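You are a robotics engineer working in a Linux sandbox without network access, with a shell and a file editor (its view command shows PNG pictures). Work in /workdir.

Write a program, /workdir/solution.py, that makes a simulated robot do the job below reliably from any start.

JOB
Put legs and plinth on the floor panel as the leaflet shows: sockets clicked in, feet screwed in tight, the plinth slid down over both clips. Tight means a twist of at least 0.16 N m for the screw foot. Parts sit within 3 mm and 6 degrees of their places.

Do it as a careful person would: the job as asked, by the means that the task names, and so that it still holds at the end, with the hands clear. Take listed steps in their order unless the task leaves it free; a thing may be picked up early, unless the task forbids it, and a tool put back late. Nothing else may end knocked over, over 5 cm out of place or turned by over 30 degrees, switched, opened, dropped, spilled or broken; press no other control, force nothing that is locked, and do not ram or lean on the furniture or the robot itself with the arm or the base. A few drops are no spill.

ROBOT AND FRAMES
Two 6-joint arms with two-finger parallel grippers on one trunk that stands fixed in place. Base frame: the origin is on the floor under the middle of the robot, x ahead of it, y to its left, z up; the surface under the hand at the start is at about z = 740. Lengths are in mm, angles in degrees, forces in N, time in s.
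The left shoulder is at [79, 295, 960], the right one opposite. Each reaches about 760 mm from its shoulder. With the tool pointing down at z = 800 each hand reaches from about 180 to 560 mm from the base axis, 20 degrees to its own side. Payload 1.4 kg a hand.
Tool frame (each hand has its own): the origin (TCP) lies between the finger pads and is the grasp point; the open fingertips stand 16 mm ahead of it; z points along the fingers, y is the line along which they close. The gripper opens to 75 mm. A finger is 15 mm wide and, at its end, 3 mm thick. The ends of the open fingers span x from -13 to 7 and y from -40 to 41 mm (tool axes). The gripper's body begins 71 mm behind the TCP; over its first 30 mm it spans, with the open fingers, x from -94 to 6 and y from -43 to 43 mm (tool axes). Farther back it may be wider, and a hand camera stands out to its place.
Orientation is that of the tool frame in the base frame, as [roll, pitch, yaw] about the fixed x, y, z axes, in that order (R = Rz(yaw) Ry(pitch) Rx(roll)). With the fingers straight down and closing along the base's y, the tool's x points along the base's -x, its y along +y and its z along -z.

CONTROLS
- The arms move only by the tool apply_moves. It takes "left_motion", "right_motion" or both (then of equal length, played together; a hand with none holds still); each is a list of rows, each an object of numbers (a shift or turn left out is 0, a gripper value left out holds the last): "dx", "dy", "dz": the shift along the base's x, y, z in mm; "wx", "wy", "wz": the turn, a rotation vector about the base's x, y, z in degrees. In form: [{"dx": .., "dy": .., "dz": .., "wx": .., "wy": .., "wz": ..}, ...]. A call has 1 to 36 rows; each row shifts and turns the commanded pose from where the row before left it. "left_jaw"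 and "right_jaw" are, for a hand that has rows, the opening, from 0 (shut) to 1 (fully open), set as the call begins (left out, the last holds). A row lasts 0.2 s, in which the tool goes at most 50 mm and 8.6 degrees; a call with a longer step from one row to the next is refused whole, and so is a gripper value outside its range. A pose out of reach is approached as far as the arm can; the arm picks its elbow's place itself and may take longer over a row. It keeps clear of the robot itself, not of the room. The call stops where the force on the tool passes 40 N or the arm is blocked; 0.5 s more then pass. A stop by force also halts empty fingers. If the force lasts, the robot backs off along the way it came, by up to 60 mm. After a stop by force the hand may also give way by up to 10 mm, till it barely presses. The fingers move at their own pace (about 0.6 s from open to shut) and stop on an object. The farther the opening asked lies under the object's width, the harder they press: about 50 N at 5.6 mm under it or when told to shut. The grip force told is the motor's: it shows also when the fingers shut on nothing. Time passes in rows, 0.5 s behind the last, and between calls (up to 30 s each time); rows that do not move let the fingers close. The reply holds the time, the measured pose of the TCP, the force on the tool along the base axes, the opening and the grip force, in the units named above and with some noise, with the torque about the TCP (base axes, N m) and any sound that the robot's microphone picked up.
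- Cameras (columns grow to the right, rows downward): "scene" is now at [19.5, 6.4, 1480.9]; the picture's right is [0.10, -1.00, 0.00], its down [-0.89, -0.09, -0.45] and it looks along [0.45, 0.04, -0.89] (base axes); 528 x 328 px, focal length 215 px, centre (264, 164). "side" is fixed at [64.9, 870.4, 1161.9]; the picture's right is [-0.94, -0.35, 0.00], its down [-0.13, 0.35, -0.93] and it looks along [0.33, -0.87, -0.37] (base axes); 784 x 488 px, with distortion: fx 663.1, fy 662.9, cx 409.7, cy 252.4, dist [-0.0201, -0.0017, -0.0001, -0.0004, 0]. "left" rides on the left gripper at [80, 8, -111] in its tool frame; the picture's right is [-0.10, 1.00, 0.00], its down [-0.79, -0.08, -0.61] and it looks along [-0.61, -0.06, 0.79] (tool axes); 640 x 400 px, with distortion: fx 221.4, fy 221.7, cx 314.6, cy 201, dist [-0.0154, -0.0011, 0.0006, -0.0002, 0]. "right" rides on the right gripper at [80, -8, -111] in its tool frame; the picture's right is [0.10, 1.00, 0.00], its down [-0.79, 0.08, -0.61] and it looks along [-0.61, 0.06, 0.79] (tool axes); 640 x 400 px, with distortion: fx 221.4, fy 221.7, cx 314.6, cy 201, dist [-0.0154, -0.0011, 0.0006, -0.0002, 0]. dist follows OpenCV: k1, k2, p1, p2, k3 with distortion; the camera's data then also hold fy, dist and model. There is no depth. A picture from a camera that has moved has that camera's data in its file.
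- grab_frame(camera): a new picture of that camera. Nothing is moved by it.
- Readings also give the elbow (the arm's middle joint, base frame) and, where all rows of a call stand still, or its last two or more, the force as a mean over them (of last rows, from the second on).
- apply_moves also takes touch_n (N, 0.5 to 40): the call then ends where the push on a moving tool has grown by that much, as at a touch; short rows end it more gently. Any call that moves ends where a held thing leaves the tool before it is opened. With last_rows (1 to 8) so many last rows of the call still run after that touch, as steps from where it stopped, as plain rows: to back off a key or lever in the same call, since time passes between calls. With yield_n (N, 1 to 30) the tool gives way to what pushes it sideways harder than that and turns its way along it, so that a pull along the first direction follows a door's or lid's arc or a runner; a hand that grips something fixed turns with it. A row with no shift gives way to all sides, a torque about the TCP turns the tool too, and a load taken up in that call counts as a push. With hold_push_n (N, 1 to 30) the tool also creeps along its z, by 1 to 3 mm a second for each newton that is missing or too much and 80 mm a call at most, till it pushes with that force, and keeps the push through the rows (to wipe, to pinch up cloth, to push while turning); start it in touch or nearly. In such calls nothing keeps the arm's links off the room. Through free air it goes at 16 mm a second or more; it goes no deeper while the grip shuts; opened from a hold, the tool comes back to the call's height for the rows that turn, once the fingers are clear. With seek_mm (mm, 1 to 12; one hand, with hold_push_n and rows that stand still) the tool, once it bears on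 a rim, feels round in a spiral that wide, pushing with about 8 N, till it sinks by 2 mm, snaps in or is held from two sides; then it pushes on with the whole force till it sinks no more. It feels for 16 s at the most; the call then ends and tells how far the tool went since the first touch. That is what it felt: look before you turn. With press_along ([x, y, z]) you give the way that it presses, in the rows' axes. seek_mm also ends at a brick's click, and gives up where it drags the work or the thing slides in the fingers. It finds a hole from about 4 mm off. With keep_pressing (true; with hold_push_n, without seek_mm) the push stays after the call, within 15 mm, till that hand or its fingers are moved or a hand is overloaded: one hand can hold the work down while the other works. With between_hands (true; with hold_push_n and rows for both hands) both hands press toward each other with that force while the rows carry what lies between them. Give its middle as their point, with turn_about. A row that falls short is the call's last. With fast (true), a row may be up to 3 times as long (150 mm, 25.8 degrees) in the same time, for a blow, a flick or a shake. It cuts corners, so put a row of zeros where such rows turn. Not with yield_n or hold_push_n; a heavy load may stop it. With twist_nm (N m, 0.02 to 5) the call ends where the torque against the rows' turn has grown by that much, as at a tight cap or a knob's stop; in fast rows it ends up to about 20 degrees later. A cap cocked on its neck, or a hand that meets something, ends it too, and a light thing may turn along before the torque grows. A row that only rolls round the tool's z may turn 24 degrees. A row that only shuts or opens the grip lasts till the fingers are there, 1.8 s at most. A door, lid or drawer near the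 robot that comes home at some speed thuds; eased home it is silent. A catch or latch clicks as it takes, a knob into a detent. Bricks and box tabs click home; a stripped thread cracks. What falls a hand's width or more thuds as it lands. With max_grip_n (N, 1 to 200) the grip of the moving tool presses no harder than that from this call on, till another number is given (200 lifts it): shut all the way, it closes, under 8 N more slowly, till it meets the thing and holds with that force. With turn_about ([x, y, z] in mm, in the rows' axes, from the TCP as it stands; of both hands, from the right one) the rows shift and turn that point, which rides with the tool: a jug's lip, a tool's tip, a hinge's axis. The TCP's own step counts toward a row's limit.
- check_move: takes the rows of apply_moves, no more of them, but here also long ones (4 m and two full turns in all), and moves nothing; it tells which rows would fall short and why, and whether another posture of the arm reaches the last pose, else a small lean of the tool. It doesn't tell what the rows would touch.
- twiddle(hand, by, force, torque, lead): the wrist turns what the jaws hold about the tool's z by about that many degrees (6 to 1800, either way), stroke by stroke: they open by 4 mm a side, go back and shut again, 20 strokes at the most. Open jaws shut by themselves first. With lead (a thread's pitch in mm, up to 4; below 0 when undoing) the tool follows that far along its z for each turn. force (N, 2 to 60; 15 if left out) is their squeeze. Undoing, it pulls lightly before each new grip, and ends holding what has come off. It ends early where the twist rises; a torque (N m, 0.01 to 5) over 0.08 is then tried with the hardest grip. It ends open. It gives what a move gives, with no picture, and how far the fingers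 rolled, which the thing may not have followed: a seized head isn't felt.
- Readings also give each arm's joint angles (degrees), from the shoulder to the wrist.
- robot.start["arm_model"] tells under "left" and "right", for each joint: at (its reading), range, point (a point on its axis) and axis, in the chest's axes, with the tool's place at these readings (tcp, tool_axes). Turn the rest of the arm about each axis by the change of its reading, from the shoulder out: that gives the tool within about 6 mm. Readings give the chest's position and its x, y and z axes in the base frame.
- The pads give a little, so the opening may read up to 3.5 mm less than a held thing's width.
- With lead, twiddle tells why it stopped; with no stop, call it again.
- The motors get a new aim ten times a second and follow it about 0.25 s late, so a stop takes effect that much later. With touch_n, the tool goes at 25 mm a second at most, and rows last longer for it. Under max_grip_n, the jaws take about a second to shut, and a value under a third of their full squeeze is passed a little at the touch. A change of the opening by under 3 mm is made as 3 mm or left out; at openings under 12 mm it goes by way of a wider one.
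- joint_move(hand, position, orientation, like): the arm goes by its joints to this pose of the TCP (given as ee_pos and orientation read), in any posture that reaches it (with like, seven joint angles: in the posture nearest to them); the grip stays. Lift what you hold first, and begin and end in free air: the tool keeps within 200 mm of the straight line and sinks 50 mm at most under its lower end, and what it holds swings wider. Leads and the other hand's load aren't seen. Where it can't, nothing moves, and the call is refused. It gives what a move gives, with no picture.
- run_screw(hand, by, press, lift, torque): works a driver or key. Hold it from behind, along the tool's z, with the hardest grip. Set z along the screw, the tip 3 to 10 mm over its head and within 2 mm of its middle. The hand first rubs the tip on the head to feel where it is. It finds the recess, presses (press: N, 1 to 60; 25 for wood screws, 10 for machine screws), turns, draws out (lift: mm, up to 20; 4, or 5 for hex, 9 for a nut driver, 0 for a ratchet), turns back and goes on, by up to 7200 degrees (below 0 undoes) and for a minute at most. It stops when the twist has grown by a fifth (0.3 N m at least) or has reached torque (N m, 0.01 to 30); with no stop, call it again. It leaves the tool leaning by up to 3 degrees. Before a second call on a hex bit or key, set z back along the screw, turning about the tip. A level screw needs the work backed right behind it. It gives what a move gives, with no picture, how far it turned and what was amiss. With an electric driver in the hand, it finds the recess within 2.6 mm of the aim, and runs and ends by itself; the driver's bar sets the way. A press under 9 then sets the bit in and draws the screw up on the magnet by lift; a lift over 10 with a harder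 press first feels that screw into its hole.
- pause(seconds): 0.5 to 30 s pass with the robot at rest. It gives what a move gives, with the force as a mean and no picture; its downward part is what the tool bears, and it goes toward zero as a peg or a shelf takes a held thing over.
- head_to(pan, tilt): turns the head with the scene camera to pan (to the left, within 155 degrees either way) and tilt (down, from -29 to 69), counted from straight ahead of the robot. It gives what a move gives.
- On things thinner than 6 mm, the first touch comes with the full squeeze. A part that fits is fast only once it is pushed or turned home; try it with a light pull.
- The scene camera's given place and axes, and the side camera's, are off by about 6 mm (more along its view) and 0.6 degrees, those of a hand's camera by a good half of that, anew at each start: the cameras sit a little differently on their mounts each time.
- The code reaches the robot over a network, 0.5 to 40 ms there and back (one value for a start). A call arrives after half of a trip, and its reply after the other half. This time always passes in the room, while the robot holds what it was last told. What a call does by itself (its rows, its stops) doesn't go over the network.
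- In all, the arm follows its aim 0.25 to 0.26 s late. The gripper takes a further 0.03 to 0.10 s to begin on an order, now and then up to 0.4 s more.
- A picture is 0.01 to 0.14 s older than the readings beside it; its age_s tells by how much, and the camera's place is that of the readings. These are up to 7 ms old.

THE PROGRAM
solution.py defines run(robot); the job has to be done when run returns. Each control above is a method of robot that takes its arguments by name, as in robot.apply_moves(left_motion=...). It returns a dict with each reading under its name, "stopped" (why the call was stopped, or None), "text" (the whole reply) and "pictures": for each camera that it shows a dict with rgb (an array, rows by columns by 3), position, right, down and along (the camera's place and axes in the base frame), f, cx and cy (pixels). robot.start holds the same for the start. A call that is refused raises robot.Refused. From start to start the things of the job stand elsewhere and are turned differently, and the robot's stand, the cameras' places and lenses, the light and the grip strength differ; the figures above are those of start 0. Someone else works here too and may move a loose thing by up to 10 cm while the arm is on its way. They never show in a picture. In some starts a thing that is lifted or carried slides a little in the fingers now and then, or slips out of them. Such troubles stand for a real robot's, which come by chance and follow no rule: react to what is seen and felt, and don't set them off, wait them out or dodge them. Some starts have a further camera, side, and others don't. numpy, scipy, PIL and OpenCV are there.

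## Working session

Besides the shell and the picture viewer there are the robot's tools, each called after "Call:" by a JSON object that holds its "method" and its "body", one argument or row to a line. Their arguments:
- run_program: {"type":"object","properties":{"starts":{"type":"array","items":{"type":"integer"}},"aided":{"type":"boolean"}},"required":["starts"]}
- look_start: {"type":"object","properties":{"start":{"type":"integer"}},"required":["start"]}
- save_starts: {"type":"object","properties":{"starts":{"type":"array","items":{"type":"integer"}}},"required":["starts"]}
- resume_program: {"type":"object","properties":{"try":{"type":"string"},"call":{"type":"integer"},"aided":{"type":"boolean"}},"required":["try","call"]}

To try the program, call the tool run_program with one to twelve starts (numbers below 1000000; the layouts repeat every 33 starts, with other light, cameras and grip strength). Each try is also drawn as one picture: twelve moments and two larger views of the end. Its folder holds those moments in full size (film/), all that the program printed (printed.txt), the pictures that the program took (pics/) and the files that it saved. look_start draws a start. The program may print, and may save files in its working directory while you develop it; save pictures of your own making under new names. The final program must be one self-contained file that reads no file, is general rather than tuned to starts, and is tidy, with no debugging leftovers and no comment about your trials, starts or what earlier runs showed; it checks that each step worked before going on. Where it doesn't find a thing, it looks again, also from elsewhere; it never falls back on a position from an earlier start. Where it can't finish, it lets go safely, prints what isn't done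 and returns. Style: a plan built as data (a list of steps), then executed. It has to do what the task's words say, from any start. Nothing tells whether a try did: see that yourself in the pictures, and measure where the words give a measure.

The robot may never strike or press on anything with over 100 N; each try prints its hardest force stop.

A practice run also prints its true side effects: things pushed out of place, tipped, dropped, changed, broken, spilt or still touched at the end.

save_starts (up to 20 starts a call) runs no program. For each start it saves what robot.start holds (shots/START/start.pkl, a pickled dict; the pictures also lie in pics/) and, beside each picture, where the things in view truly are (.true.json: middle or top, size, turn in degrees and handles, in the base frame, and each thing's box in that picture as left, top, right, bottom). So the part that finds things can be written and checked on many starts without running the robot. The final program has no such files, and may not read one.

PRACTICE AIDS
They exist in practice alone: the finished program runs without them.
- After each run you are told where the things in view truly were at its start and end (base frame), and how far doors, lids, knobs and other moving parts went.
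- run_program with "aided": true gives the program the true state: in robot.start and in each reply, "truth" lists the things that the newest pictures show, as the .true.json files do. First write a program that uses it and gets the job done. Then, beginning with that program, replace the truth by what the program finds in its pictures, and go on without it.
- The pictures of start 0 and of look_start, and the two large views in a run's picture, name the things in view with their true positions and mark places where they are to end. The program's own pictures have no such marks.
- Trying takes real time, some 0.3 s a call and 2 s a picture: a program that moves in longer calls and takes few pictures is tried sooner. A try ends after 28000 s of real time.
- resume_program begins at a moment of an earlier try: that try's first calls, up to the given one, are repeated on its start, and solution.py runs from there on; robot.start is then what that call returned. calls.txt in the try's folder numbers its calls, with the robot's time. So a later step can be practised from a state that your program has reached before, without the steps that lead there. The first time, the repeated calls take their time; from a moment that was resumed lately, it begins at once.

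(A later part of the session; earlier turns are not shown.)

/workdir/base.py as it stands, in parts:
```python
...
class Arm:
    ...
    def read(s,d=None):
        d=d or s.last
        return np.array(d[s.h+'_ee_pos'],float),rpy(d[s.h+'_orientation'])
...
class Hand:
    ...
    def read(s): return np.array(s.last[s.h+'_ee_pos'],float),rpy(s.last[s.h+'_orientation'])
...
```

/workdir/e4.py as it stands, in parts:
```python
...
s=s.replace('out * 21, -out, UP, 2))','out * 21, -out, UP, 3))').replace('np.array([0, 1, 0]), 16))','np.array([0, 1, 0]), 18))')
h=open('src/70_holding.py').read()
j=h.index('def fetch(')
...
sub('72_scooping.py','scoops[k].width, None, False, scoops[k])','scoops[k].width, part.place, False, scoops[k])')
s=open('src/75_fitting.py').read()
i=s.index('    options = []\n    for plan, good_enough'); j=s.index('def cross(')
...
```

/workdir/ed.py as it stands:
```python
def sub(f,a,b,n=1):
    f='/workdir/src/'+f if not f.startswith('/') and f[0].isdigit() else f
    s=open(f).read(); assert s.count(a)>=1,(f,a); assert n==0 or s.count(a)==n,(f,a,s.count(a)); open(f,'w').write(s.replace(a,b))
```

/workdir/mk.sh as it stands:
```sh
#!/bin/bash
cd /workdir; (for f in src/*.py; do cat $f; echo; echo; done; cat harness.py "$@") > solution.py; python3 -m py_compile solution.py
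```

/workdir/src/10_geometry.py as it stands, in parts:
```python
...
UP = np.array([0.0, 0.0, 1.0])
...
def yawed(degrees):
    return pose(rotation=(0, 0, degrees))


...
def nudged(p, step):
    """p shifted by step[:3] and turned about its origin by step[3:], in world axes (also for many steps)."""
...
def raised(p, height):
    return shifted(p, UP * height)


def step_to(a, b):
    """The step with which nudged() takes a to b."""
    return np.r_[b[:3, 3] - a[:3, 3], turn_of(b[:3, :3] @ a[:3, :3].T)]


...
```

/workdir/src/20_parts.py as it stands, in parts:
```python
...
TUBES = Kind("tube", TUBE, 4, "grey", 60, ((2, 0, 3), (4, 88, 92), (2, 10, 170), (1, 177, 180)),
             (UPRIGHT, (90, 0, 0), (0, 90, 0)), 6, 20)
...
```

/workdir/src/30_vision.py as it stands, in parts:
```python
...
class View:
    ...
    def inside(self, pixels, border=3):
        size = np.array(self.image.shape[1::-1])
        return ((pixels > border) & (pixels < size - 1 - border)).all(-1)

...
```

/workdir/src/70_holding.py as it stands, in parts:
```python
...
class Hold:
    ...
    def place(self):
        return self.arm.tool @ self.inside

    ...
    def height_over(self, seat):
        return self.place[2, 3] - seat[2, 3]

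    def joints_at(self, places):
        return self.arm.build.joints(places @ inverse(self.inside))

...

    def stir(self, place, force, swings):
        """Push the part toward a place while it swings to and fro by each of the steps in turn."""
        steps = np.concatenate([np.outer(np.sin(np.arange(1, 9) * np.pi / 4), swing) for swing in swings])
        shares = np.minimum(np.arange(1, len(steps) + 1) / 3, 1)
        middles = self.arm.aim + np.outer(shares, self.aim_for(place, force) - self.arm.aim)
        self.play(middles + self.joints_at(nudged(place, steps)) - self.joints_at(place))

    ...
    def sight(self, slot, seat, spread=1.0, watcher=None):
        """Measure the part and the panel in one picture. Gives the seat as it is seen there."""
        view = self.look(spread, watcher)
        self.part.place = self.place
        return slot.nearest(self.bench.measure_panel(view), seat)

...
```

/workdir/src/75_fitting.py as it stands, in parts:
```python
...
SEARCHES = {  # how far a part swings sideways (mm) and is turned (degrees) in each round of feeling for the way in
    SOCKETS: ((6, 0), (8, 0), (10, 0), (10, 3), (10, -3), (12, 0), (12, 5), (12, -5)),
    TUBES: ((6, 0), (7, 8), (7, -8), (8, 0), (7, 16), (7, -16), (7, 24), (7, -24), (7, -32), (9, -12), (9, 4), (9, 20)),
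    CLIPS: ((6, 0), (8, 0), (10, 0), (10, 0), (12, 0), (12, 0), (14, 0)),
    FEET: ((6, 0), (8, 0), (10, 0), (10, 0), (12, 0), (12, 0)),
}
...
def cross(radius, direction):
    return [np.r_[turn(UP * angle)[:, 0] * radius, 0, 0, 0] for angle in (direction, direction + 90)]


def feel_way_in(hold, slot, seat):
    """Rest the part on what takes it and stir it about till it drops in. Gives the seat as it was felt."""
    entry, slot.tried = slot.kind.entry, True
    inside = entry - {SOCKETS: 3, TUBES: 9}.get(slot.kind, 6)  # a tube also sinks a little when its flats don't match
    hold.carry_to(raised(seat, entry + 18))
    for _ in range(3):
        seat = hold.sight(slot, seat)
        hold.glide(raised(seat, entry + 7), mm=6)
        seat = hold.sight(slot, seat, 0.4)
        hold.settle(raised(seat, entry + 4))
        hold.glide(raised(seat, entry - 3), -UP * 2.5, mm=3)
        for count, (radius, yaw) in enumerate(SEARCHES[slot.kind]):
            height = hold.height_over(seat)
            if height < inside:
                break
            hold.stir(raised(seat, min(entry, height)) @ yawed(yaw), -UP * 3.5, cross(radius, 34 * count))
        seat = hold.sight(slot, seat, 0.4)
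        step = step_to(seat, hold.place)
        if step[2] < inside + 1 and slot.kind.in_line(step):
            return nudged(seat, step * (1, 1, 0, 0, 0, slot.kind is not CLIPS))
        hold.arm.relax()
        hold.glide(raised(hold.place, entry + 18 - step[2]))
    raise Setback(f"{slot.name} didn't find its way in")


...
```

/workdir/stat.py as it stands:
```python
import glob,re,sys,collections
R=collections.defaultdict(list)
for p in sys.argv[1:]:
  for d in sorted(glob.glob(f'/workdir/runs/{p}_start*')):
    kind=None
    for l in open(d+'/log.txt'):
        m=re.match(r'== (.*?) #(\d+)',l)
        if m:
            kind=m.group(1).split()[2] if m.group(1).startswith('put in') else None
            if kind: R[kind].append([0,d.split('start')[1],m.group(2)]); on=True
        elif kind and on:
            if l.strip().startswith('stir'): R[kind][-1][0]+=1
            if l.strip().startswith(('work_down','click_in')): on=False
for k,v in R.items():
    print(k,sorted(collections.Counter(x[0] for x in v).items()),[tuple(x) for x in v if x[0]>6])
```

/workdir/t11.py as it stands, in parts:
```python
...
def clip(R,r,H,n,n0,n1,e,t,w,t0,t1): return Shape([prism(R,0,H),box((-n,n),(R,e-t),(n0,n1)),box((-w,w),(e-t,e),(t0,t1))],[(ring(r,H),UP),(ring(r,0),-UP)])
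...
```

```bash
cd /workdir; awk '/^== put in tube 1/{p=1} /^== put in tube 3/{p=0} p' runs/050_start12/log.txt | grep -E "^==|stir|work_down|SETBACK|sight" | sed 's/  */ /g; s/ P\?[0-9]\.[0-9][0-9]\/[0-9]*\[[^]]*\]//g' | cut -c1-120
```

```text
== put in tube 1 #265 t=503.1 real=612
 sight #280 e[ 1.5 0.6 38.9 0.1 0.3 -1.3] F[-0.1 0.4 0.2]
 sight #282 e[ 0.6 -1.4 29.1 -0.1 0. -0.7] F[-0.4 1. -0.9]
 stir #285 6 e[-1.5 2.5 0. 0.5 0. 0.4] F[ 1.9 -0.5 5.5]
 stir #286 7 e[-0.4 1.9 -0.2 0.5 0. 0.3] F[ 0.8 -1. 4.6]
 stir #287 7 e[-2.7 1. 0.2 0.3 0.4 0.3] F[ 2. -1.4 3.8]
 stir #288 8 e[-1.5 1. -0.2 -0. 0.2 0.3] F[ 0.9 -1.5 4.2]
 stir #289 7 e[ 0.5 2. 0.3 0.3 -0.2 0.3] F[0.5 0.1 4.7]
 stir #290 7 e[-4.9 0.3 -0.2 -0.5 0.8 0.2] F[-2. 0.2 3. ] (6s)
 stir #291 7 e[-9.3 2.3 -0.3 0.1 1.3 0.2] F[-2.5 0.4 3.4]
 stir #292 7 e[-2.1 -0.7 -0.1 -0.5 0.1 0.4] F[-1.2 0.9 3.6]
 stir #293 7 e[-1. -1.1 0. -0.4 -0.2 0.3] F[-0.4 0.7 2.5]
 stir #294 9 e[-2.4 2.2 0.2 0.7 -0.3 0.4] F[-0.5 -0.2 3.7]
 stir #295 9 e[-4.1 3.2 0.1 0.5 0.3 0.2] F[-0.6 0.4 2.7]
 stir #296 9 e[-0.7 1.8 0.1 0.7 -0.3 0.4] F[ 1.2 -0.5 3.9] (6s)
 sight #297 e[-1.6 0.8 18.4 0.8 -0.8 20.4] F[ 1.2 -0.5 3.9]
 sight #301 e[-3.8 1.7 31.8 0.8 -0.4 20.6] F[ 1.8 -1.5 -0.5]
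 sight #303 e[ 0.9 1.4 26.5 0.5 0.1 0.4] F[-0.4 0.7 -0.1]
 stir #307 6 e[-1.7 1.2 0.3 0.4 0.3 0.1] F[ 2.9 -0.2 3.1]
 stir #308 7 e[-1.2 1. -0.5 0.4 0.2 0.1] F[ 1.3 -1.1 4.7]
 stir #309 7 e[-3.5 -0. 0.1 0.2 0.4 -0.2] F[-0.4 -0.5 3.5]
 stir #310 8 e[-2.6 0.1 -0.2 -0.1 0.3 -0. ] F[-1.6 0. 3.9]
 stir #311 7 e[-2.3 2.1 0.2 0.5 0.5 -0.1] F[ 0.8 -0.4 4.8]
 stir #312 7 e[-4.3 -1.3 -0. -0.5 0.7 -0.1] F[-1.7 0.9 1.7] (7s)
 stir #313 7 e[-8.9 1.6 -0.1 0.2 1.2 -0.1] F[-1.3 1.2 2.2] (7s)
 stir #314 7 e[-1.9 -1.8 -0.1 -0.4 0.1 -0. ] F[-1.3 1.4 1.9] (7s)
 stir #315 7 e[ 0.4 0.1 -0.9 0. -0.3 -0.1] F[-1. 0.8 1.5]
 stir #316 9 e[ 1.2 0.3 -1.3 0.4 -0.6 -0.1] F[-1.5 0.9 1.6]
 stir #317 9 e[ 1.8 0.2 -3.8 0.4 -0.6 -1.5] F[-1.8 0.7 1.2] (6s)
 sight #318 e[ 1.3 -1.1 11.2 1.3 -0.4 1.9] F[-1.8 0.7 1.2]
 stir #321 5 e[ 0.1 0.5 -1.7 0.3 0.1 -0.4] F[ 1.9 -1.2 0.5] (10s)
 work_down #321 True e[ 0.1 0.5 -2.7 0.3 0.1 -0.4] F[ 1.9 -1.2 0.5] (17s)
== put in tube 2 #326 t=654.6 real=825
 sight #336 e[ 1.7 0.1 40.5 1. 0.8 0.6] F[-1.4 0.7 -0.5]
 sight #338 e[-1.2 -1.1 23.1 0.4 0.7 -0.2] F[ 0.1 -0.9 -1.1]
 stir #342 6 e[-3.5 3.9 -0.3 0.8 0.5 -0.1] F[1.2 0.3 3.8] (7s)
 stir #343 7 e[-1.7 4.1 0.2 0.7 0.3 0. ] F[ 2.4 -1.4 3.6] (8s)
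 stir #344 7 e[-4.2 3. -0.2 0.5 0.9 -0.1] F[ 2. -0.4 4.1] (8s)
 stir #345 8 e[-3.3 1.9 -0.1 0.2 0.8 -0. ] F[0.2 0.3 4. ] (9s)
 stir #346 7 e[-1.1 4.4 -0.2 0.5 0.3 -0.2] F[-0.5 2.1 1.9] (10s)
 stir #347 7 e[-1.1 -1.3 -2.1 -0.4 -0.1 -0.4] F[-2.4 3.4 3.5] (12s)
 stir #348 7 e[ 0.3 -0.8 0.6 -0.6 -0.1 -0.3] F[-0.8 1.1 2.3] (12s)
 stir #349 7 e[-1.8 1.3 -3.4 -0.2 1.1 2.6] F[-2. 0.7 0.3] (11s)
 stir #350 7 e[-0.7 -0.2 -0.3 -0.4 0.8 2.8] F[-2.9 0.8 -0.1] (7s)
 stir #351 9 e[-1.2 3.1 -6.8 1.1 -0.6 -4.5] F[0.1 1.7 0.5] (7s)
 sight #352 e[ 1.1 -1.2 7.3 -0.2 -1.4 -17.2] F[0.1 1.7 0.5]
 stir #354 5 e[-1.2 -0.4 -0. 0. -0.1 -1.1] F[-1.7 3.5 1.8] (10s)
 work_down #354 True e[-1.2 -0.4 -1. 0. -0.1 -1.1] F[-1.7 3.5 1.8] (14s)
```

```bash
cd /workdir; cat ed.py; cat ov.py; python3 - <<'E'
from ed import sub
sub('75_fitting.py','''def feel_way_in(hold, slot, seat):''','''def stir_about(hold, slot, seat, inside):
    """Go through the rounds of the search till the part is inside. A round in which it sinks is done again."""
    for count, (radius, yaw) in enumerate(SEARCHES[slot.kind]):
        for _ in range(3):
            height = hold.height_over(seat)
            if height < inside:
                return
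            goal = raised(seat, min(slot.kind.entry, height)) @ yawed(yaw)
            hold.stir(goal, -UP * 2.5, cross(radius, 34 * count))
            if hold.height_over(seat) > height - 1.5:
                hold.steer(goal)
                break


def feel_way_in(hold, slot, seat):''')
sub('75_fitting.py','''        for count, (radius, yaw) in enumerate(SEARCHES[slot.kind]):
            height = hold.height_over(seat)
            if height < inside:
                break
            hold.stir(raised(seat, min(entry, height)) @ yawed(yaw), -UP * 3.5, cross(radius, 34 * count))
        seat = hold.sight(slot, seat, 0.4)
        step =''','''        stir_about(hold, slot, seat, inside)
        seat = hold.sight(slot, seat, 0.4)
        step =''')
sub('70_holding.py','''    def stir(self, place, force, swings):''','''    def steer(self, place):
        """Lean later aims against the way in which the part has drifted off a place."""
        miss = np.clip(step_to(self.place, place) * (1, 1, 0, 0, 0, 0), -4, 4)
        self.trim = self.trim + self.joints_at(nudged(self.place, 0.7 * miss)) - self.joints_at(self.place)

    def stir(self, place, force, swings):''')
E
cat > ov.py <<'E'
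RESUME=('050_start3',304); STOP_AT=('put in clip','make room for clip')
E
./mk.sh ov.py; sed -n '/^def step_to/,/^def /p;/^def nudged/,/^def /p' src/10_geometry.py
```

```text
def sub(f,a,b,n=1):
    f='/workdir/src/'+f if not f.startswith('/') and f[0].isdigit() else f
    s=open(f).read(); assert s.count(a)>=1,(f,a); assert n==0 or s.count(a)==n,(f,a,s.count(a)); open(f,'w').write(s.replace(a,b))
RESUME=('042_start44',965); STOP_AT=('put in foot','find the')
def nudged(p, step):
    """p shifted by step[:3] and turned about its origin by step[3:], in world axes (also for many steps)."""
    step = np.asarray(step, float)
    result = np.broadcast_to(p, (*step.shape[:-1], 4, 4)).copy()
    result[..., :3, :3] = Rotation.from_rotvec(step[..., 3:], True).as_matrix() @ p[..., :3, :3]
    result[..., :3, 3] += step[..., :3]
    return result


def shifted(p, shift):
def step_to(a, b):
    """The step with which nudged() takes a to b."""
    return np.r_[b[:3, 3] - a[:3, 3], turn_of(b[:3, :3] @ a[:3, :3].T)]


def unit(vectors):
```

Call:
{"method": "resume_program", "body": {
  "try": "050_start3",
  "call": 304,
  "aided": true
}}

```text
start 3: the program ran to its end; ended at 691 s after 64 calls; force stops 0; side effects: none; picture: runs/051_start3/film.png
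truly, at the start (base frame, mm): floor panel middle [440.0, 52.0, 749.0], turned -93.0 degrees; leg tube middle [443.0, 451.0, 794.0], turned 159.0 degrees; plinth clip middle [550.0, -175.0, 756.0], turned 90.0 degrees; leg tube middle [420.0, 285.0, 795.0], turned -91.0 degrees; plinth clip middle [619.0, -244.0, 754.0], turned 100.0 degrees; leg tube middle [528.0, 279.0, 794.0], turned -104.0 degrees; leg tube middle [645.0, 242.0, 785.0], turned -67.0 degrees; short plinth middle [460.0, -353.0, 799.0], turned 0.0 degrees; leg socket middle [344.0, 478.0, 767.0], turned 18.0 degrees; leg socket middle [615.0, 404.0, 763.0], turned 112.0 degrees; leg socket middle [392.0, 371.0, 768.0], turned -91.0 degrees; leg socket middle [522.0, 368.0, 768.0], turned -91.0 degrees; screw foot middle [368.0, -173.0, 771.0], turned -90.0 degrees; screw foot middle [368.0, -260.0, 771.0], turned -90.0 degrees; screw foot middle [455.0, -173.0, 771.0], turned -90.0 degrees; screw foot middle [455.0, -260.0, 771.0], turned -90.0 degrees
truly, at the end (base frame, mm): floor panel middle [393.0, 41.0, 749.0], turned -101.0 degrees; leg tube middle [453.0, -76.0, 809.0], turned 79.0 degrees; plinth clip middle [550.0, -176.0, 756.0], turned 90.0 degrees; leg tube middle [491.0, 130.0, 809.0], turned -101.0 degrees; plinth clip middle [619.0, -245.0, 754.0], turned 101.0 degrees; leg tube middle [314.0, 163.0, 809.0], turned -159.0 degrees; leg tube middle [276.0, -42.0, 810.0], turned -101.0 degrees; short plinth middle [460.0, -355.0, 799.0], turned 0.0 degrees; leg socket middle [276.0, -43.0, 767.0], turned -101.0 degrees; leg socket middle [491.0, 130.0, 766.0], turned 79.0 degrees; leg socket middle [453.0, -76.0, 766.0], turned -101.0 degrees; leg socket middle [314.0, 163.0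, 766.0], turned -101.0 degrees; screw foot middle [368.0, -174.0, 771.0], turned -90.0 degrees; screw foot middle [368.0, -261.0, 771.0], turned -90.0 degrees; screw foot middle [455.0, -174.0, 771.0], turned -90.0 degrees; screw foot middle [455.0, -261.0, 771.0], turned -90.0 degrees
```

```bash
cd /workdir; grep -E "^==|stir|work_down|SETBACK|sight" runs/051_start3/log.txt | sed 's/  */ /g; s/ P\?[0-9]\.[0-9][0-9]\/[0-9]*\[[^]]*\]//g' | cut -c1-120
```

```text
== put in tube 3 #304 t=0 real=393
 sight #316 e[ 2.1 0.3 32.7 0.4 -0.3 0.6] F[ 1.1 -0.1 -0.5]
 sight #318 e[ 0.8 -1.3 26.8 0. -0.4 0.2] F[ 0. 0. -0.2]
 stir #322 6 e[-3.3 2.5 0. 0.7 0.7 -0.1] F[0.7 0.5 3.9] (7s)
 stir #323 7 e[-1.2 1.8 -0.2 1.1 0.7 -0.1] F[-0.6 -0.4 3.6] (7s)
 stir #324 7 e[-3. 0.1 -0.2 0.8 1.4 0. ] F[0. 1.1 4.4] (8s)
 stir #325 8 e[-1.4 0.2 -0. 0.4 1.5 -0.2] F[0.8 0.4 4.6] (9s)
 stir #326 7 e[ 1.4 -1.5 -1.3 0.1 1.2 -0.4] F[ 0.3 -0.2 2.5] (9s)
 stir #327 7 e[ 0.5 -2. -0.1 -0.4 1.1 -0.1] F[-0.9 0.9 6.4] (10s)
 stir #328 7 e[-3. -3.6 -1.1 -0.6 1.5 -2.6] F[-1.8 0.5 2.8] (9s)
 stir #329 7 e[ 5. 12.3 -1.9 1.3 0.9 5.4] F[-2.2 2.1 3.4] (11s)
 stir #330 7 e[ 5.1 12.3 -0.2 1.2 0.9 5.3] F[-1.5 2.5 2.8] (10s)
 stir #331 7 e[ 5.2 13.2 -0.3 2.3 0. 5.6] F[-1.4 1. 1.7] (10s)
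 stir #332 9 e[-2.9 -0.3 -4.6 1. 0.4 -3.1] F[-3.2 0.2 0.1] (8s)
 sight #333 e[ 1.5 -1.3 9.4 0.1 0.1 -8.4] F[-3.2 0.2 0.1]
 stir #336 5 e[-2.1 0.2 0.3 0.6 0.7 -1. ] F[-1.9 0.5 6.4] (12s)
 work_down #336 True e[-2.1 0.2 -0.7 0.6 0.7 -1. ] F[-1.9 0.5 6.4] (23s)
== put in tube 4 #341 t=644.9 real=556
 sight #353 e[ 0.7 3. 33.6 1.9 0.7 -0.6] F[ 1.2 -0.1 -0.8]
 sight #355 e[ 0.9 -0.6 24.9 0. -0.2 -0.2] F[ 0.1 -0.2 0.1]
 stir #359 6 e[-0.8 3.3 -7.4 1.1 0.3 0.2] F[ 1.6 -2. -0.5] (7s)
 sight #360 e[-0.6 2. 5. 1.2 0.1 0.2] F[ 1.6 -2. -0.5]
 stir #363 5 e[-1.6 -0.5 1.8 -0.1 0.4 -0.2] F[-0.3 1.7 5.6] (12s)
 work_down #363 True e[-1.6 -0.5 0.8 -0.1 0.4 -0.2] F[-0.3 1.7 5.6] (20s)
== put in clip 1 #368 t=690.9 real=622
```

```bash
cd /workdir; python3 - <<'E'
from ed import sub
import re
s=open('src/75_fitting.py').read()
a=s.index('def stir_about'); b=s.index('def feel_way_in')
s=s[:a]+'''def stir_about(hold, slot, seat, inside):
    """Go through the rounds of the search till the part is inside. Where it sinks or catches, push harder."""
    for count, (radius, yaw) in enumerate(SEARCHES[slot.kind]):
        for push in (2.5, 3.5, 5):
            height = hold.height_over(seat)
            if height < inside:
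                return
            goal = raised(seat, min(slot.kind.entry, height)) @ yawed(yaw)
            hold.stir(goal, -UP * push, cross(radius, 34 * count))
            lag = step_to(goal, hold.place)[5]
            if hold.height_over(seat) > height - 1 and abs(lag) < 2:
                hold.steer(goal)
                break
            yaw += lag


'''+s[b:]
s=s.replace('''    TUBES: ((6, 0), (7, 8), (7, -8), (8, 0), (7, 16), (7, -16), (7, 24), (7, -24), (7, -32), (9, -12), (9, 4), (9, 20)),''',
'''    TUBES: ((6, 0), (8, 0), (8, 7), (9, 0), (8, -7), (8, -15), (8, -23), (8, -31), (9, -19), (9, -7), (9, 4), (8, 13),
            (8, 21)),''')
open('src/75_fitting.py','w').write(s)
E
./mk.sh ov.py
```

```text
(no output)
```

Call:
{"method": "resume_program", "body": {
  "try": "050_start3",
  "call": 304,
  "aided": true
}}

```text
start 3: the program ran to its end; ended at 650 s after 53 calls; force stops 0; side effects: none; picture: runs/052_start3/film.png
truly, at the start (base frame, mm): floor panel middle [440.0, 52.0, 749.0], turned -93.0 degrees; leg tube middle [443.0, 451.0, 794.0], turned 159.0 degrees; plinth clip middle [550.0, -175.0, 756.0], turned 90.0 degrees; leg tube middle [420.0, 285.0, 795.0], turned -91.0 degrees; plinth clip middle [619.0, -244.0, 754.0], turned 100.0 degrees; leg tube middle [528.0, 279.0, 794.0], turned -104.0 degrees; leg tube middle [645.0, 242.0, 785.0], turned -67.0 degrees; short plinth middle [460.0, -353.0, 799.0], turned 0.0 degrees; leg socket middle [344.0, 478.0, 767.0], turned 18.0 degrees; leg socket middle [615.0, 404.0, 763.0], turned 112.0 degrees; leg socket middle [392.0, 371.0, 768.0], turned -91.0 degrees; leg socket middle [522.0, 368.0, 768.0], turned -91.0 degrees; screw foot middle [368.0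, -173.0, 771.0], turned -90.0 degrees; screw foot middle [368.0, -260.0, 771.0], turned -90.0 degrees; screw foot middle [455.0, -173.0, 771.0], turned -90.0 degrees; screw foot middle [455.0, -260.0, 771.0], turned -90.0 degrees
truly, at the end (base frame, mm): floor panel middle [409.0, 54.0, 749.0], turned -94.0 degrees; leg tube middle [482.0, -57.0, 809.0], turned 87.0 degrees; plinth clip middle [550.0, -175.0, 756.0], turned 90.0 degrees; leg tube middle [496.0, 154.0, 809.0], turned -94.0 degrees; plinth clip middle [619.0, -244.0, 754.0], turned 100.0 degrees; leg tube middle [316.0, 166.0, 809.0], turned -154.0 degrees; leg tube middle [302.0, -42.0, 810.0], turned -94.0 degrees; short plinth middle [460.0, -353.0, 799.0], turned 0.0 degrees; leg socket middle [302.0, -43.0, 767.0], turned -94.0 degrees; leg socket middle [496.0, 153.0, 766.0], turned 86.0 degrees; leg socket middle [482.0, -56.0, 766.0], turned -94.0 degrees; leg socket middle [317.0, 166.0, 766.0], turned -94.0 degrees; screw foot middle [368.0, -173.0, 771.0], turned -90.0 degrees; screw foot middle [368.0, -260.0, 771.0], turned -90.0 degrees; screw foot middle [455.0, -173.0, 771.0], turned -90.0 degrees; screw foot middle [455.0, -260.0, 771.0], turned -90.0 degrees
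```

```bash
cd /workdir; grep -E "^==|stir|work_down|SETBACK|sight" runs/052_start3/log.txt | sed 's/  */ /g; s/ P\?[0-9]\.[0-9][0-9]\/[0-9]*\[[^]]*\]//g' | cut -c1-120
```

```text
== put in tube 3 #304 t=0 real=0
 sight #315 e[ 1.7 0.4 31.8 0.6 0. 1.2] F[ 0.8 -0.9 0. ]
 sight #317 e[ 0.8 -1. 27.5 0.2 -0.3 -0. ] F[0.4 0.4 0.1]
 stir #321 6 e[-2.9 2.1 -0. 0.3 0.6 -0.1] F[-0.1 -0.5 4.7] (8s)
 stir #322 8 e[-2.3 1.8 -0.2 0.6 0.9 0.1] F[ 0.7 -0.6 3.9] (9s)
 stir #323 8 e[ 1.9 -0.6 -2.1 0.6 0.7 -0.1] F[ 1.5 -1.3 2. ] (8s)
 stir #324 8 e[ 2. -0.6 -0.4 0.3 0.5 -0.4] F[ 0.4 -0.5 5. ] (9s)
 stir #325 9 e[ 1.2 -1.6 -4.2 -0. 0.7 -0.1] F[ 1.5 -0.7 -0.2] (9s)
 sight #326 e[ 1.7 -1.4 10.2 -0. 0.7 0.3] F[ 1.5 -0.7 -0.2]
 work_down #327 True e[-0.7 -0.2 -2.2 0.1 0.9 -0. ] F[-0.5 0.5 2.7]
== put in tube 4 #332 t=612.3 real=92
 sight #344 e[ 0.5 0.4 30.3 -2.1 -1.1 -0.8] F[ 0.3 -0.6 -0.1]
 sight #346 e[-0.8 1.6 27.6 0.3 0.2 -0.3] F[0.2 0.7 0.2]
 stir #350 6 e[-0.5 2.8 -8.4 1. 0.4 0.3] F[ 0.8 -2.1 -0.6] (10s)
 sight #351 e[-0.4 1.8 2.8 1.2 0.2 -0.1] F[ 0.8 -2.1 -0.6]
 work_down #352 True e[-1.2 0.4 0.6 0.5 0. 0. ] F[-1.7 1.4 6.9]
== put in clip 1 #357 t=650.3 real=150
```

```bash
cd /workdir; mkdir -p src_old/v52; cp src/*.py src_old/v52/; ./mk.sh
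```

```text
(no output)
```

Call:
{"method": "run_program", "body": {
  "starts": [21,22,25,26,27,28,29],
  "aided": true
}}

```text
start 21: the program ran to its end; ended at 1933 s after 928 calls; force stops 1, the hardest at 64 N; side effects: none; picture: runs/053_start21/film.png
truly, at the start (base frame, mm): floor panel middle [334.0, 45.0, 749.0], turned -90.0 degrees; leg tube middle [214.0, 418.0, 794.0], turned 155.0 degrees; plinth clip middle [484.0, -164.0, 756.0], turned -39.0 degrees; leg tube middle [271.0, 320.0, 794.0], turned -22.0 degrees; plinth clip middle [471.0, -248.0, 756.0], turned 165.0 degrees; leg tube middle [348.0, 239.0, 794.0], turned -126.0 degrees; leg tube middle [553.0, 268.0, 785.0], turned 130.0 degrees; short plinth middle [380.0, -463.0, 757.0], turned -15.0 degrees; leg socket middle [341.0, 476.0, 763.0], turned -4.0 degrees; leg socket middle [425.0, 445.0, 768.0], turned -90.0 degrees; leg socket middle [385.0, 329.0, 767.0], turned 81.0 degrees; leg socket middle [517.0, 372.0, 763.0], turned 45.0 degrees; screw foot middle [268.0, -173.0, 771.0], turned -90.0 degrees; screw foot middle [268.0, -260.0, 771.0], turned -90.0 degrees; screw foot middle [387.0, -154.0, 770.0], turned 179.0 degrees; screw foot middle [355.0, -260.0, 771.0], turned -90.0 degrees
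truly, at the end (base frame, mm): floor panel middle [333.0, 44.0, 749.0], turned -90.0 degrees; leg tube middle [233.0, 148.0, 809.0], turned 88.0 degrees; plinth clip middle [421.0, -61.0, 791.0], turned 90.0 degrees; leg tube middle [413.0, -61.0, 809.0], turned -152.0 degrees; plinth clip middle [420.0, 149.0, 791.0], turned 90.0 degrees; leg tube middle [412.0, 149.0, 809.0], turned -91.0 degrees; leg tube middle [232.0, -61.0, 809.0], turned 90.0 degrees; short plinth middle [453.0, 43.0, 808.0], turned 90.0 degrees; leg socket middle [233.0, -62.0, 766.0], turned -90.0 degrees; leg socket middle [233.0, 148.0, 766.0], turned -90.0 degrees; leg socket middle [413.0, -61.0, 766.0], turned 90.0 degrees; leg socket middle [413.0, 149.0, 766.0], turned -90.0 degrees; screw foot middle [412.0, 149.0, 847.0], turned -2.0 degrees; screw foot middle [413.0, -61.0, 847.0], turned 14.0 degrees; screw foot middle [233.0, 148.0, 847.0], turned -155.0 degrees; screw foot middle [311.0, 46.0, 779.0], turned 18.0 degrees
stand the plinth up: the right arm was stopped: out of reach
put in clip 1: the right arm was stopped: stopped in row 7 (right hand): the force on the tool passed its limit at 64 N (the readings are from after the stop); the commanded pose is now the measured one
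put in the plinth: the left arm was stopped: out of reach
find the panel and the parts: the right arm was stopped: out of reach
put in foot 2: the right arm was stopped: stopped in row 6 (right hand): the held thing left the tool; the commanded pose is now the measured one
put in foot 3: foot 3 doesn't sit as it should
put in foot 3: the foot wasn't gripped as meant
put in foot 4: no way was found to bring a foot to its place

start 22: the program ran to its end; ended at 1237 s after 615 calls; force stops 0; side effects: plinth board is still touched; picture: runs/053_start22/film.png
truly, at the start (base frame, mm): floor panel middle [384.0, -18.0, 749.0], turned -90.0 degrees; leg tube middle [266.0, 349.0, 794.0], turned 73.0 degrees; plinth clip middle [585.0, -265.0, 747.0], turned -4.0 degrees; leg tube middle [545.0, 309.0, 794.0], turned -5.0 degrees; plinth clip middle [500.0, -310.0, 756.0], turned 90.0 degrees; leg tube middle [456.0, 184.0, 794.0], turned 88.0 degrees; leg tube middle [600.0, 259.0, 785.0], turned -52.0 degrees; short plinth middle [410.0, -403.0, 799.0], turned 0.0 degrees; leg socket middle [277.0, 428.0, 763.0], turned 94.0 degrees; leg socket middle [475.0, 395.0, 768.0], turned -90.0 degrees; leg socket middle [359.0, 331.0, 768.0], turned -151.0 degrees; leg socket middle [475.0, 308.0, 768.0], turned -90.0 degrees; screw foot middle [318.0, -223.0, 771.0], turned -90.0 degrees; screw foot middle [318.0, -310.0, 771.0], turned -90.0 degrees; screw foot middle [405.0, -223.0, 771.0], turned -90.0 degrees; screw foot middle [418.0, -342.0, 770.0], turned 0.0 degrees
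truly, at the end (base frame, mm): floor panel middle [384.0, -18.0, 749.0], turned -90.0 degrees; leg tube middle [286.0, 88.0, 810.0], turned 29.0 degrees; plinth clip middle [472.0, -123.0, 791.0], turned 88.0 degrees; leg tube middle [464.0, -123.0, 809.0], turned -30.0 degrees; plinth clip middle [473.0, 87.0, 791.0], turned 89.0 degrees; leg tube middle [465.0, 87.0, 809.0], turned 90.0 degrees; leg tube middle [283.0, -122.0, 809.0], turned -91.0 degrees; short plinth middle [520.0, -25.0, 853.0], turned 89.0 degrees; leg socket middle [463.0, -123.0, 766.0], turned -90.0 degrees; leg socket middle [285.0, 88.0, 767.0], turned 90.0 degrees; leg socket middle [283.0, -122.0, 766.0], turned 90.0 degrees; leg socket middle [465.0, 87.0, 766.0], turned -90.0 degrees; screw foot middle [317.0, -222.0, 771.0], turned -90.0 degrees; screw foot middle [317.0, -309.0, 771.0], turned -90.0 degrees; screw foot middle [404.0, -222.0, 771.0], turned -90.0 degrees; screw foot middle [417.0, -341.0, 770.0], turned 0.0 degrees
put in socket 3: the left arm was stopped: stopped in row 6 (left hand): the held thing left the tool; the commanded pose is now the measured one
put in clip 1: the clip isn't where it was
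put in clip 2: something is in the fingers' way
put in clip 2: clip 2 doesn't sit as it should
put in clip 2: clip 2 doesn't sit as it should
put in the plinth: the left arm was stopped: out of reach
find the panel and the parts: the right arm was stopped: out of reach
find the panel and the parts: the right arm was stopped: out of reach

start 25: the program ran to its end; ended at 1785 s after 876 calls; force stops 0; side effects: none; picture: runs/053_start25/film.png
truly, at the start (base frame, mm): floor panel middle [360.0, 50.0, 749.0], turned -90.0 degrees; leg tube middle [230.0, 488.0, 794.0], turned -179.0 degrees; plinth clip middle [513.0, -184.0, 755.0], turned -106.0 degrees; leg tube middle [320.0, 275.0, 795.0], turned -92.0 degrees; plinth clip middle [445.0, -289.0, 756.0], turned -27.0 degrees; leg tube middle [605.0, 366.0, 757.0], turned 79.0 degrees; leg tube middle [552.0, 305.0, 785.0], turned 177.0 degrees; short plinth middle [361.0, -358.0, 799.0], turned 1.0 degrees; leg socket middle [310.0, 496.0, 765.0], turned 94.0 degrees; leg socket middle [488.0, 462.0, 767.0], turned 161.0 degrees; leg socket middle [293.0, 362.0, 768.0], turned -92.0 degrees; leg socket middle [423.0, 358.0, 768.0], turned -92.0 degrees; screw foot middle [295.0, -172.0, 770.0], turned -172.0 degrees; screw foot middle [268.0, -266.0, 771.0], turned -89.0 degrees; screw foot middle [409.0, -155.0, 770.0], turned 30.0 degrees; screw foot middle [349.0, -300.0, 770.0], turned -162.0 degrees
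truly, at the end (base frame, mm): floor panel middle [362.0, 50.0, 749.0], turned -91.0 degrees; leg tube middle [441.0, -56.0, 809.0], turned 147.0 degrees; plinth clip middle [449.0, -57.0, 791.0], turned 87.0 degrees; leg tube middle [442.0, 154.0, 809.0], turned -93.0 degrees; plinth clip middle [450.0, 154.0, 791.0], turned 90.0 degrees; leg tube middle [261.0, -54.0, 809.0], turned 30.0 degrees; leg tube middle [263.0, 156.0, 810.0], turned 148.0 degrees; short plinth middle [483.0, 48.0, 808.0], turned 90.0 degrees; leg socket middle [441.0, -56.0, 766.0], turned -91.0 degrees; leg socket middle [263.0, 155.0, 767.0], turned 89.0 degrees; leg socket middle [442.0, 154.0, 766.0], turned -91.0 degrees; leg socket middle [261.0, -54.0, 766.0], turned -91.0 degrees; screw foot middle [442.0, 154.0, 847.0], turned -155.0 degrees; screw foot middle [261.0, -54.0, 847.0], turned 24.0 degrees; screw foot middle [264.0, 156.0, 848.0], turned 48.0 degrees; screw foot middle [441.0, -56.0, 847.0], turned -136.0 degrees
put in socket 2: the left arm was stopped: stopped in row 1 (left hand): the arm was blocked; the commanded pose is now the measured one
put in tube 4: tube 4 doesn't sit as it should
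put in the plinth: the right arm was stopped: out of reach
All parts are in place.

start 26: the program ran to its end; ended at 1858 s after 921 calls; force stops 0; side effects: none; picture: runs/053_start26/film.png
truly, at the start (base frame, mm): floor panel middle [380.0, 89.0, 749.0], turned -92.0 degrees; leg tube middle [216.0, 511.0, 794.0], turned -164.0 degrees; plinth clip middle [450.0, -125.0, 756.0], turned 90.0 degrees; leg tube middle [357.0, 347.0, 794.0], turned 19.0 degrees; plinth clip middle [503.0, -200.0, 756.0], turned 39.0 degrees; leg tube middle [368.0, 431.0, 794.0], turned -170.0 degrees; leg tube middle [549.0, 341.0, 785.0], turned -105.0 degrees; short plinth middle [360.0, -303.0, 799.0], turned 0.0 degrees; leg socket middle [308.0, 549.0, 763.0], turned 124.0 degrees; leg socket middle [425.0, 495.0, 768.0], turned -90.0 degrees; leg socket middle [248.0, 403.0, 767.0], turned -164.0 degrees; leg socket middle [522.0, 441.0, 758.0], turned 0.0 degrees; screw foot middle [268.0, -123.0, 771.0], turned -90.0 degrees; screw foot middle [268.0, -210.0, 771.0], turned -90.0 degrees; screw foot middle [355.0, -123.0, 771.0], turned -90.0 degrees; screw foot middle [375.0, -240.0, 770.0], turned 57.0 degrees
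truly, at the end (base frame, mm): floor panel middle [379.0, 89.0, 749.0], turned -92.0 degrees; leg tube middle [284.0, 198.0, 809.0], turned 148.0 degrees; plinth clip middle [471.0, 191.0, 791.0], turned 88.0 degrees; leg tube middle [455.0, -19.0, 809.0], turned -34.0 degrees; plinth clip middle [463.0, -19.0, 791.0], turned 86.0 degrees; leg tube middle [463.0, 191.0, 809.0], turned 147.0 degrees; leg tube middle [275.0, -12.0, 809.0], turned -153.0 degrees; short plinth middle [499.0, 83.0, 808.0], turned 88.0 degrees; leg socket middle [283.0, 198.0, 766.0], turned 88.0 degrees; leg socket middle [275.0, -12.0, 766.0], turned 88.0 degrees; leg socket middle [463.0, 191.0, 766.0], turned -92.0 degrees; leg socket middle [455.0, -19.0, 766.0], turned -92.0 degrees; screw foot middle [463.0, 191.0, 847.0], turned -50.0 degrees; screw foot middle [284.0, 198.0, 847.0], turned -40.0 degrees; screw foot middle [455.0, -19.0, 847.0], turned -97.0 degrees; screw foot middle [275.0, -12.0, 847.0], turned -137.0 degrees
put in the plinth: the plinth didn't slide down over the clips
put in foot 2: the foot wasn't gripped as meant
All parts are in place.

start 27: the program ran to its end; ended at 1702 s after 832 calls; force stops 0; side effects: none; picture: runs/053_start27/film.png
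truly, at the start (base frame, mm): floor panel middle [443.0, -53.0, 749.0], turned -92.0 degrees; leg tube middle [327.0, 235.0, 794.0], turned 138.0 degrees; plinth clip middle [544.0, -249.0, 756.0], turned 101.0 degrees; leg tube middle [458.0, 183.0, 794.0], turned -1.0 degrees; plinth clip middle [589.0, -347.0, 756.0], turned -131.0 degrees; leg tube middle [511.0, 138.0, 794.0], turned -113.0 degrees; leg tube middle [607.0, 203.0, 794.0], turned -99.0 degrees; short plinth middle [460.0, -453.0, 799.0], turned 0.0 degrees; leg socket middle [333.0, 314.0, 767.0], turned 70.0 degrees; leg socket middle [525.0, 345.0, 768.0], turned -90.0 degrees; leg socket middle [629.0, 297.0, 758.0], turned -12.0 degrees; leg socket middle [525.0, 258.0, 768.0], turned -90.0 degrees; screw foot middle [368.0, -273.0, 771.0], turned -90.0 degrees; screw foot middle [368.0, -360.0, 771.0], turned -90.0 degrees; screw foot middle [455.0, -273.0, 771.0], turned -90.0 degrees; screw foot middle [458.0, -393.0, 770.0], turned 101.0 degrees
truly, at the end (base frame, mm): floor panel middle [422.0, -61.0, 749.0], turned -92.0 degrees; leg tube middle [506.0, 41.0, 809.0], turned 147.0 degrees; plinth clip middle [514.0, 41.0, 791.0], turned 87.0 degrees; leg tube middle [498.0, -169.0, 809.0], turned -34.0 degrees; plinth clip middle [506.0, -169.0, 791.0], turned 88.0 degrees; leg tube middle [326.0, 49.0, 809.0], turned -153.0 degrees; leg tube middle [317.0, -161.0, 810.0], turned -154.0 degrees; short plinth middle [542.0, -64.0, 808.0], turned 88.0 degrees; leg socket middle [326.0, 48.0, 766.0], turned -92.0 degrees; leg socket middle [318.0, -161.0, 767.0], turned -92.0 degrees; leg socket middle [506.0, 41.0, 766.0], turned 88.0 degrees; leg socket middle [498.0, -169.0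, 766.0], turned 88.0 degrees; screw foot middle [317.0, -161.0, 848.0], turned -47.0 degrees; screw foot middle [326.0, 49.0, 848.0], turned -59.0 degrees; screw foot middle [498.0, -169.0, 847.0], turned -104.0 degrees; screw foot middle [506.0, 41.0, 847.0], turned 146.0 degrees
All parts are in place.

start 28: the program ran to its end; ended at 1716 s after 869 calls; force stops 0; side effects: none; picture: runs/053_start28/film.png
truly, at the start (base frame, mm): floor panel middle [410.0, 0.0, 749.0], turned -90.0 degrees; leg tube middle [264.0, 325.0, 794.0], turned -128.0 degrees; plinth clip middle [598.0, -242.0, 747.0], turned 18.0 degrees; leg tube middle [333.0, 193.0, 794.0], turned 143.0 degrees; plinth clip middle [481.0, -296.0, 756.0], turned 159.0 degrees; leg tube middle [453.0, 199.0, 794.0], turned -93.0 degrees; leg tube middle [572.0, 201.0, 785.0], turned -179.0 degrees; short plinth middle [365.0, -405.0, 799.0], turned 165.0 degrees; leg socket middle [309.0, 446.0, 763.0], turned 78.0 degrees; leg socket middle [532.0, 409.0, 763.0], turned -111.0 degrees; leg socket middle [337.0, 316.0, 768.0], turned -87.0 degrees; leg socket middle [529.0, 317.0, 767.0], turned 88.0 degrees; screw foot middle [344.0, -202.0, 770.0], turned -32.0 degrees; screw foot middle [318.0, -310.0, 771.0], turned -90.0 degrees; screw foot middle [439.0, -209.0, 770.0], turned 174.0 degrees; screw foot middle [405.0, -310.0, 771.0], turned -90.0 degrees
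truly, at the end (base frame, mm): floor panel middle [410.0, 1.0, 749.0], turned -90.0 degrees; leg tube middle [309.0, 106.0, 809.0], turned -153.0 degrees; plinth clip middle [497.0, 106.0, 791.0], turned 91.0 degrees; leg tube middle [489.0, -104.0, 809.0], turned 88.0 degrees; plinth clip middle [497.0, -104.0, 791.0], turned 88.0 degrees; leg tube middle [490.0, 106.0, 809.0], turned -92.0 degrees; leg tube middle [310.0, -104.0, 809.0], turned 149.0 degrees; short plinth middle [540.0, 0.0, 808.0], turned -89.0 degrees; leg socket middle [310.0, 106.0, 766.0], turned -90.0 degrees; leg socket middle [489.0, -104.0, 766.0], turned 90.0 degrees; leg socket middle [310.0, -104.0, 766.0], turned -90.0 degrees; leg socket middle [490.0, 106.0, 766.0], turned 90.0 degrees; screw foot middle [309.0, 106.0, 848.0], turned 19.0 degrees; screw foot middle [489.0, -104.0, 847.0], turned -89.0 degrees; screw foot middle [309.0, -104.0, 847.0], turned -119.0 degrees; screw foot middle [490.0, 106.0, 847.0], turned -64.0 degrees
put in clip 2: clip 2 doesn't sit as it should
put in the plinth: the left arm was stopped: stopped in row 7 (left hand): the held thing left the tool; the commanded pose is now the measured one
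put in foot 2: the right arm was stopped: stopped in row 7 (right hand): the held thing left the tool; the commanded pose is now the measured one
All parts are in place.

start 29: the program ran to its end; ended at 1830 s after 890 calls; force stops 0; side effects: none; picture: runs/053_start29/film.png
truly, at the start (base frame, mm): floor panel middle [400.0, 43.0, 749.0], turned -93.0 degrees; leg tube middle [214.0, 284.0, 794.0], turned 60.0 degrees; plinth clip middle [450.0, -175.0, 756.0], turned 90.0 degrees; leg tube middle [384.0, 355.0, 794.0], turned -36.0 degrees; plinth clip middle [521.0, -245.0, 753.0], turned -58.0 degrees; leg tube middle [402.0, 184.0, 774.0], turned -2.0 degrees; leg tube middle [443.0, 327.0, 794.0], turned -124.0 degrees; short plinth middle [360.0, -353.0, 799.0], turned 0.0 degrees; leg socket middle [229.0, 409.0, 767.0], turned -8.0 degrees; leg socket middle [425.0, 445.0, 768.0], turned -90.0 degrees; leg socket middle [316.0, 352.0, 768.0], turned 8.0 degrees; leg socket middle [522.0, 377.0, 758.0], turned -3.0 degrees; screw foot middle [268.0, -173.0, 771.0], turned -90.0 degrees; screw foot middle [293.0, -275.0, 770.0], turned 9.0 degrees; screw foot middle [355.0, -173.0, 771.0], turned -90.0 degrees; screw foot middle [388.0, -274.0, 770.0], turned 59.0 degrees
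truly, at the end (base frame, mm): floor panel middle [399.0, 42.0, 749.0], turned -93.0 degrees; leg tube middle [306.0, 153.0, 809.0], turned 84.0 degrees; plinth clip middle [493.0, 142.0, 792.0], turned 86.0 degrees; leg tube middle [472.0, -67.0, 809.0], turned -96.0 degrees; plinth clip middle [480.0, -67.0, 791.0], turned 86.0 degrees; leg tube middle [293.0, -56.0, 809.0], turned -33.0 degrees; leg tube middle [485.0, 143.0, 809.0], turned -156.0 degrees; short plinth middle [519.0, 35.0, 808.0], turned 86.0 degrees; leg socket middle [306.0, 153.0, 766.0], turned -93.0 degrees; leg socket middle [293.0, -56.0, 766.0], turned -93.0 degrees; leg socket middle [485.0, 142.0, 766.0], turned 87.0 degrees; leg socket middle [473.0, -67.0, 766.0], turned -93.0 degrees; screw foot middle [485.0, 143.0, 848.0], turned -40.0 degrees; screw foot middle [306.0, 152.0, 847.0], turned -8.0 degrees; screw foot middle [472.0, -67.0, 847.0], turned -44.0 degrees; screw foot middle [373.0, -332.0, 770.0], turned -157.0 degrees
put in tube 3: the left arm was stopped: out of reach
put in tube 3: the left arm was stopped: out of reach
put in foot 2: the foot wasn't gripped as meant
put in foot 4: no way was found to bring a foot to its place
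put in foot 4: no way was found to bring a foot to its place
put in foot 4: no way was found to bring a foot to its place
put in foot 4: no way was found to bring a foot to its place
put in foot 4: no way was found to bring a foot to its place
```

```bash
cd /workdir; grep -n "^==\|SETBACK" runs/053_start28/log.txt | sed -n '1,60p' | awk '/plinth|SETBACK|foot 1/' ; python3 stat.py 053
```

```text
201:SETBACK clip 2 doesn't sit as it should
212:== put in the plinth #377 t=703.9 real=1097
227:SETBACK the left arm was stopped: stopped in row 7 (left hand): the held thing left the tool; the commanded pose is now the measured one
245:== put in the plinth #454 t=837.1 real=1260
272:== put in foot 1 #532 t=987.4 real=1583
288:== screw foot 1 tight #557 t=1026.8 real=1649
315:SETBACK the right arm was stopped: stopped in row 7 (right hand): the held thing left the tool; the commanded pose is now the measured one
socket [(0, 2), (1, 3), (2, 12), (3, 7), (4, 3), (7, 2), (15, 1)] [(7, '25', '105'), (7, '27', '61'), (15, '27', '258')]
tube [(0, 6), (1, 12), (2, 5), (3, 3), (4, 1), (5, 4)] []
clip [(0, 11), (1, 1), (2, 4), (4, 1), (6, 3), (9, 1), (10, 1)] [(9, '22', '510'), (10, '26', '310')]
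the [(0, 8), (1, 3)] []
foot [(0, 30), (1, 4)] []
```

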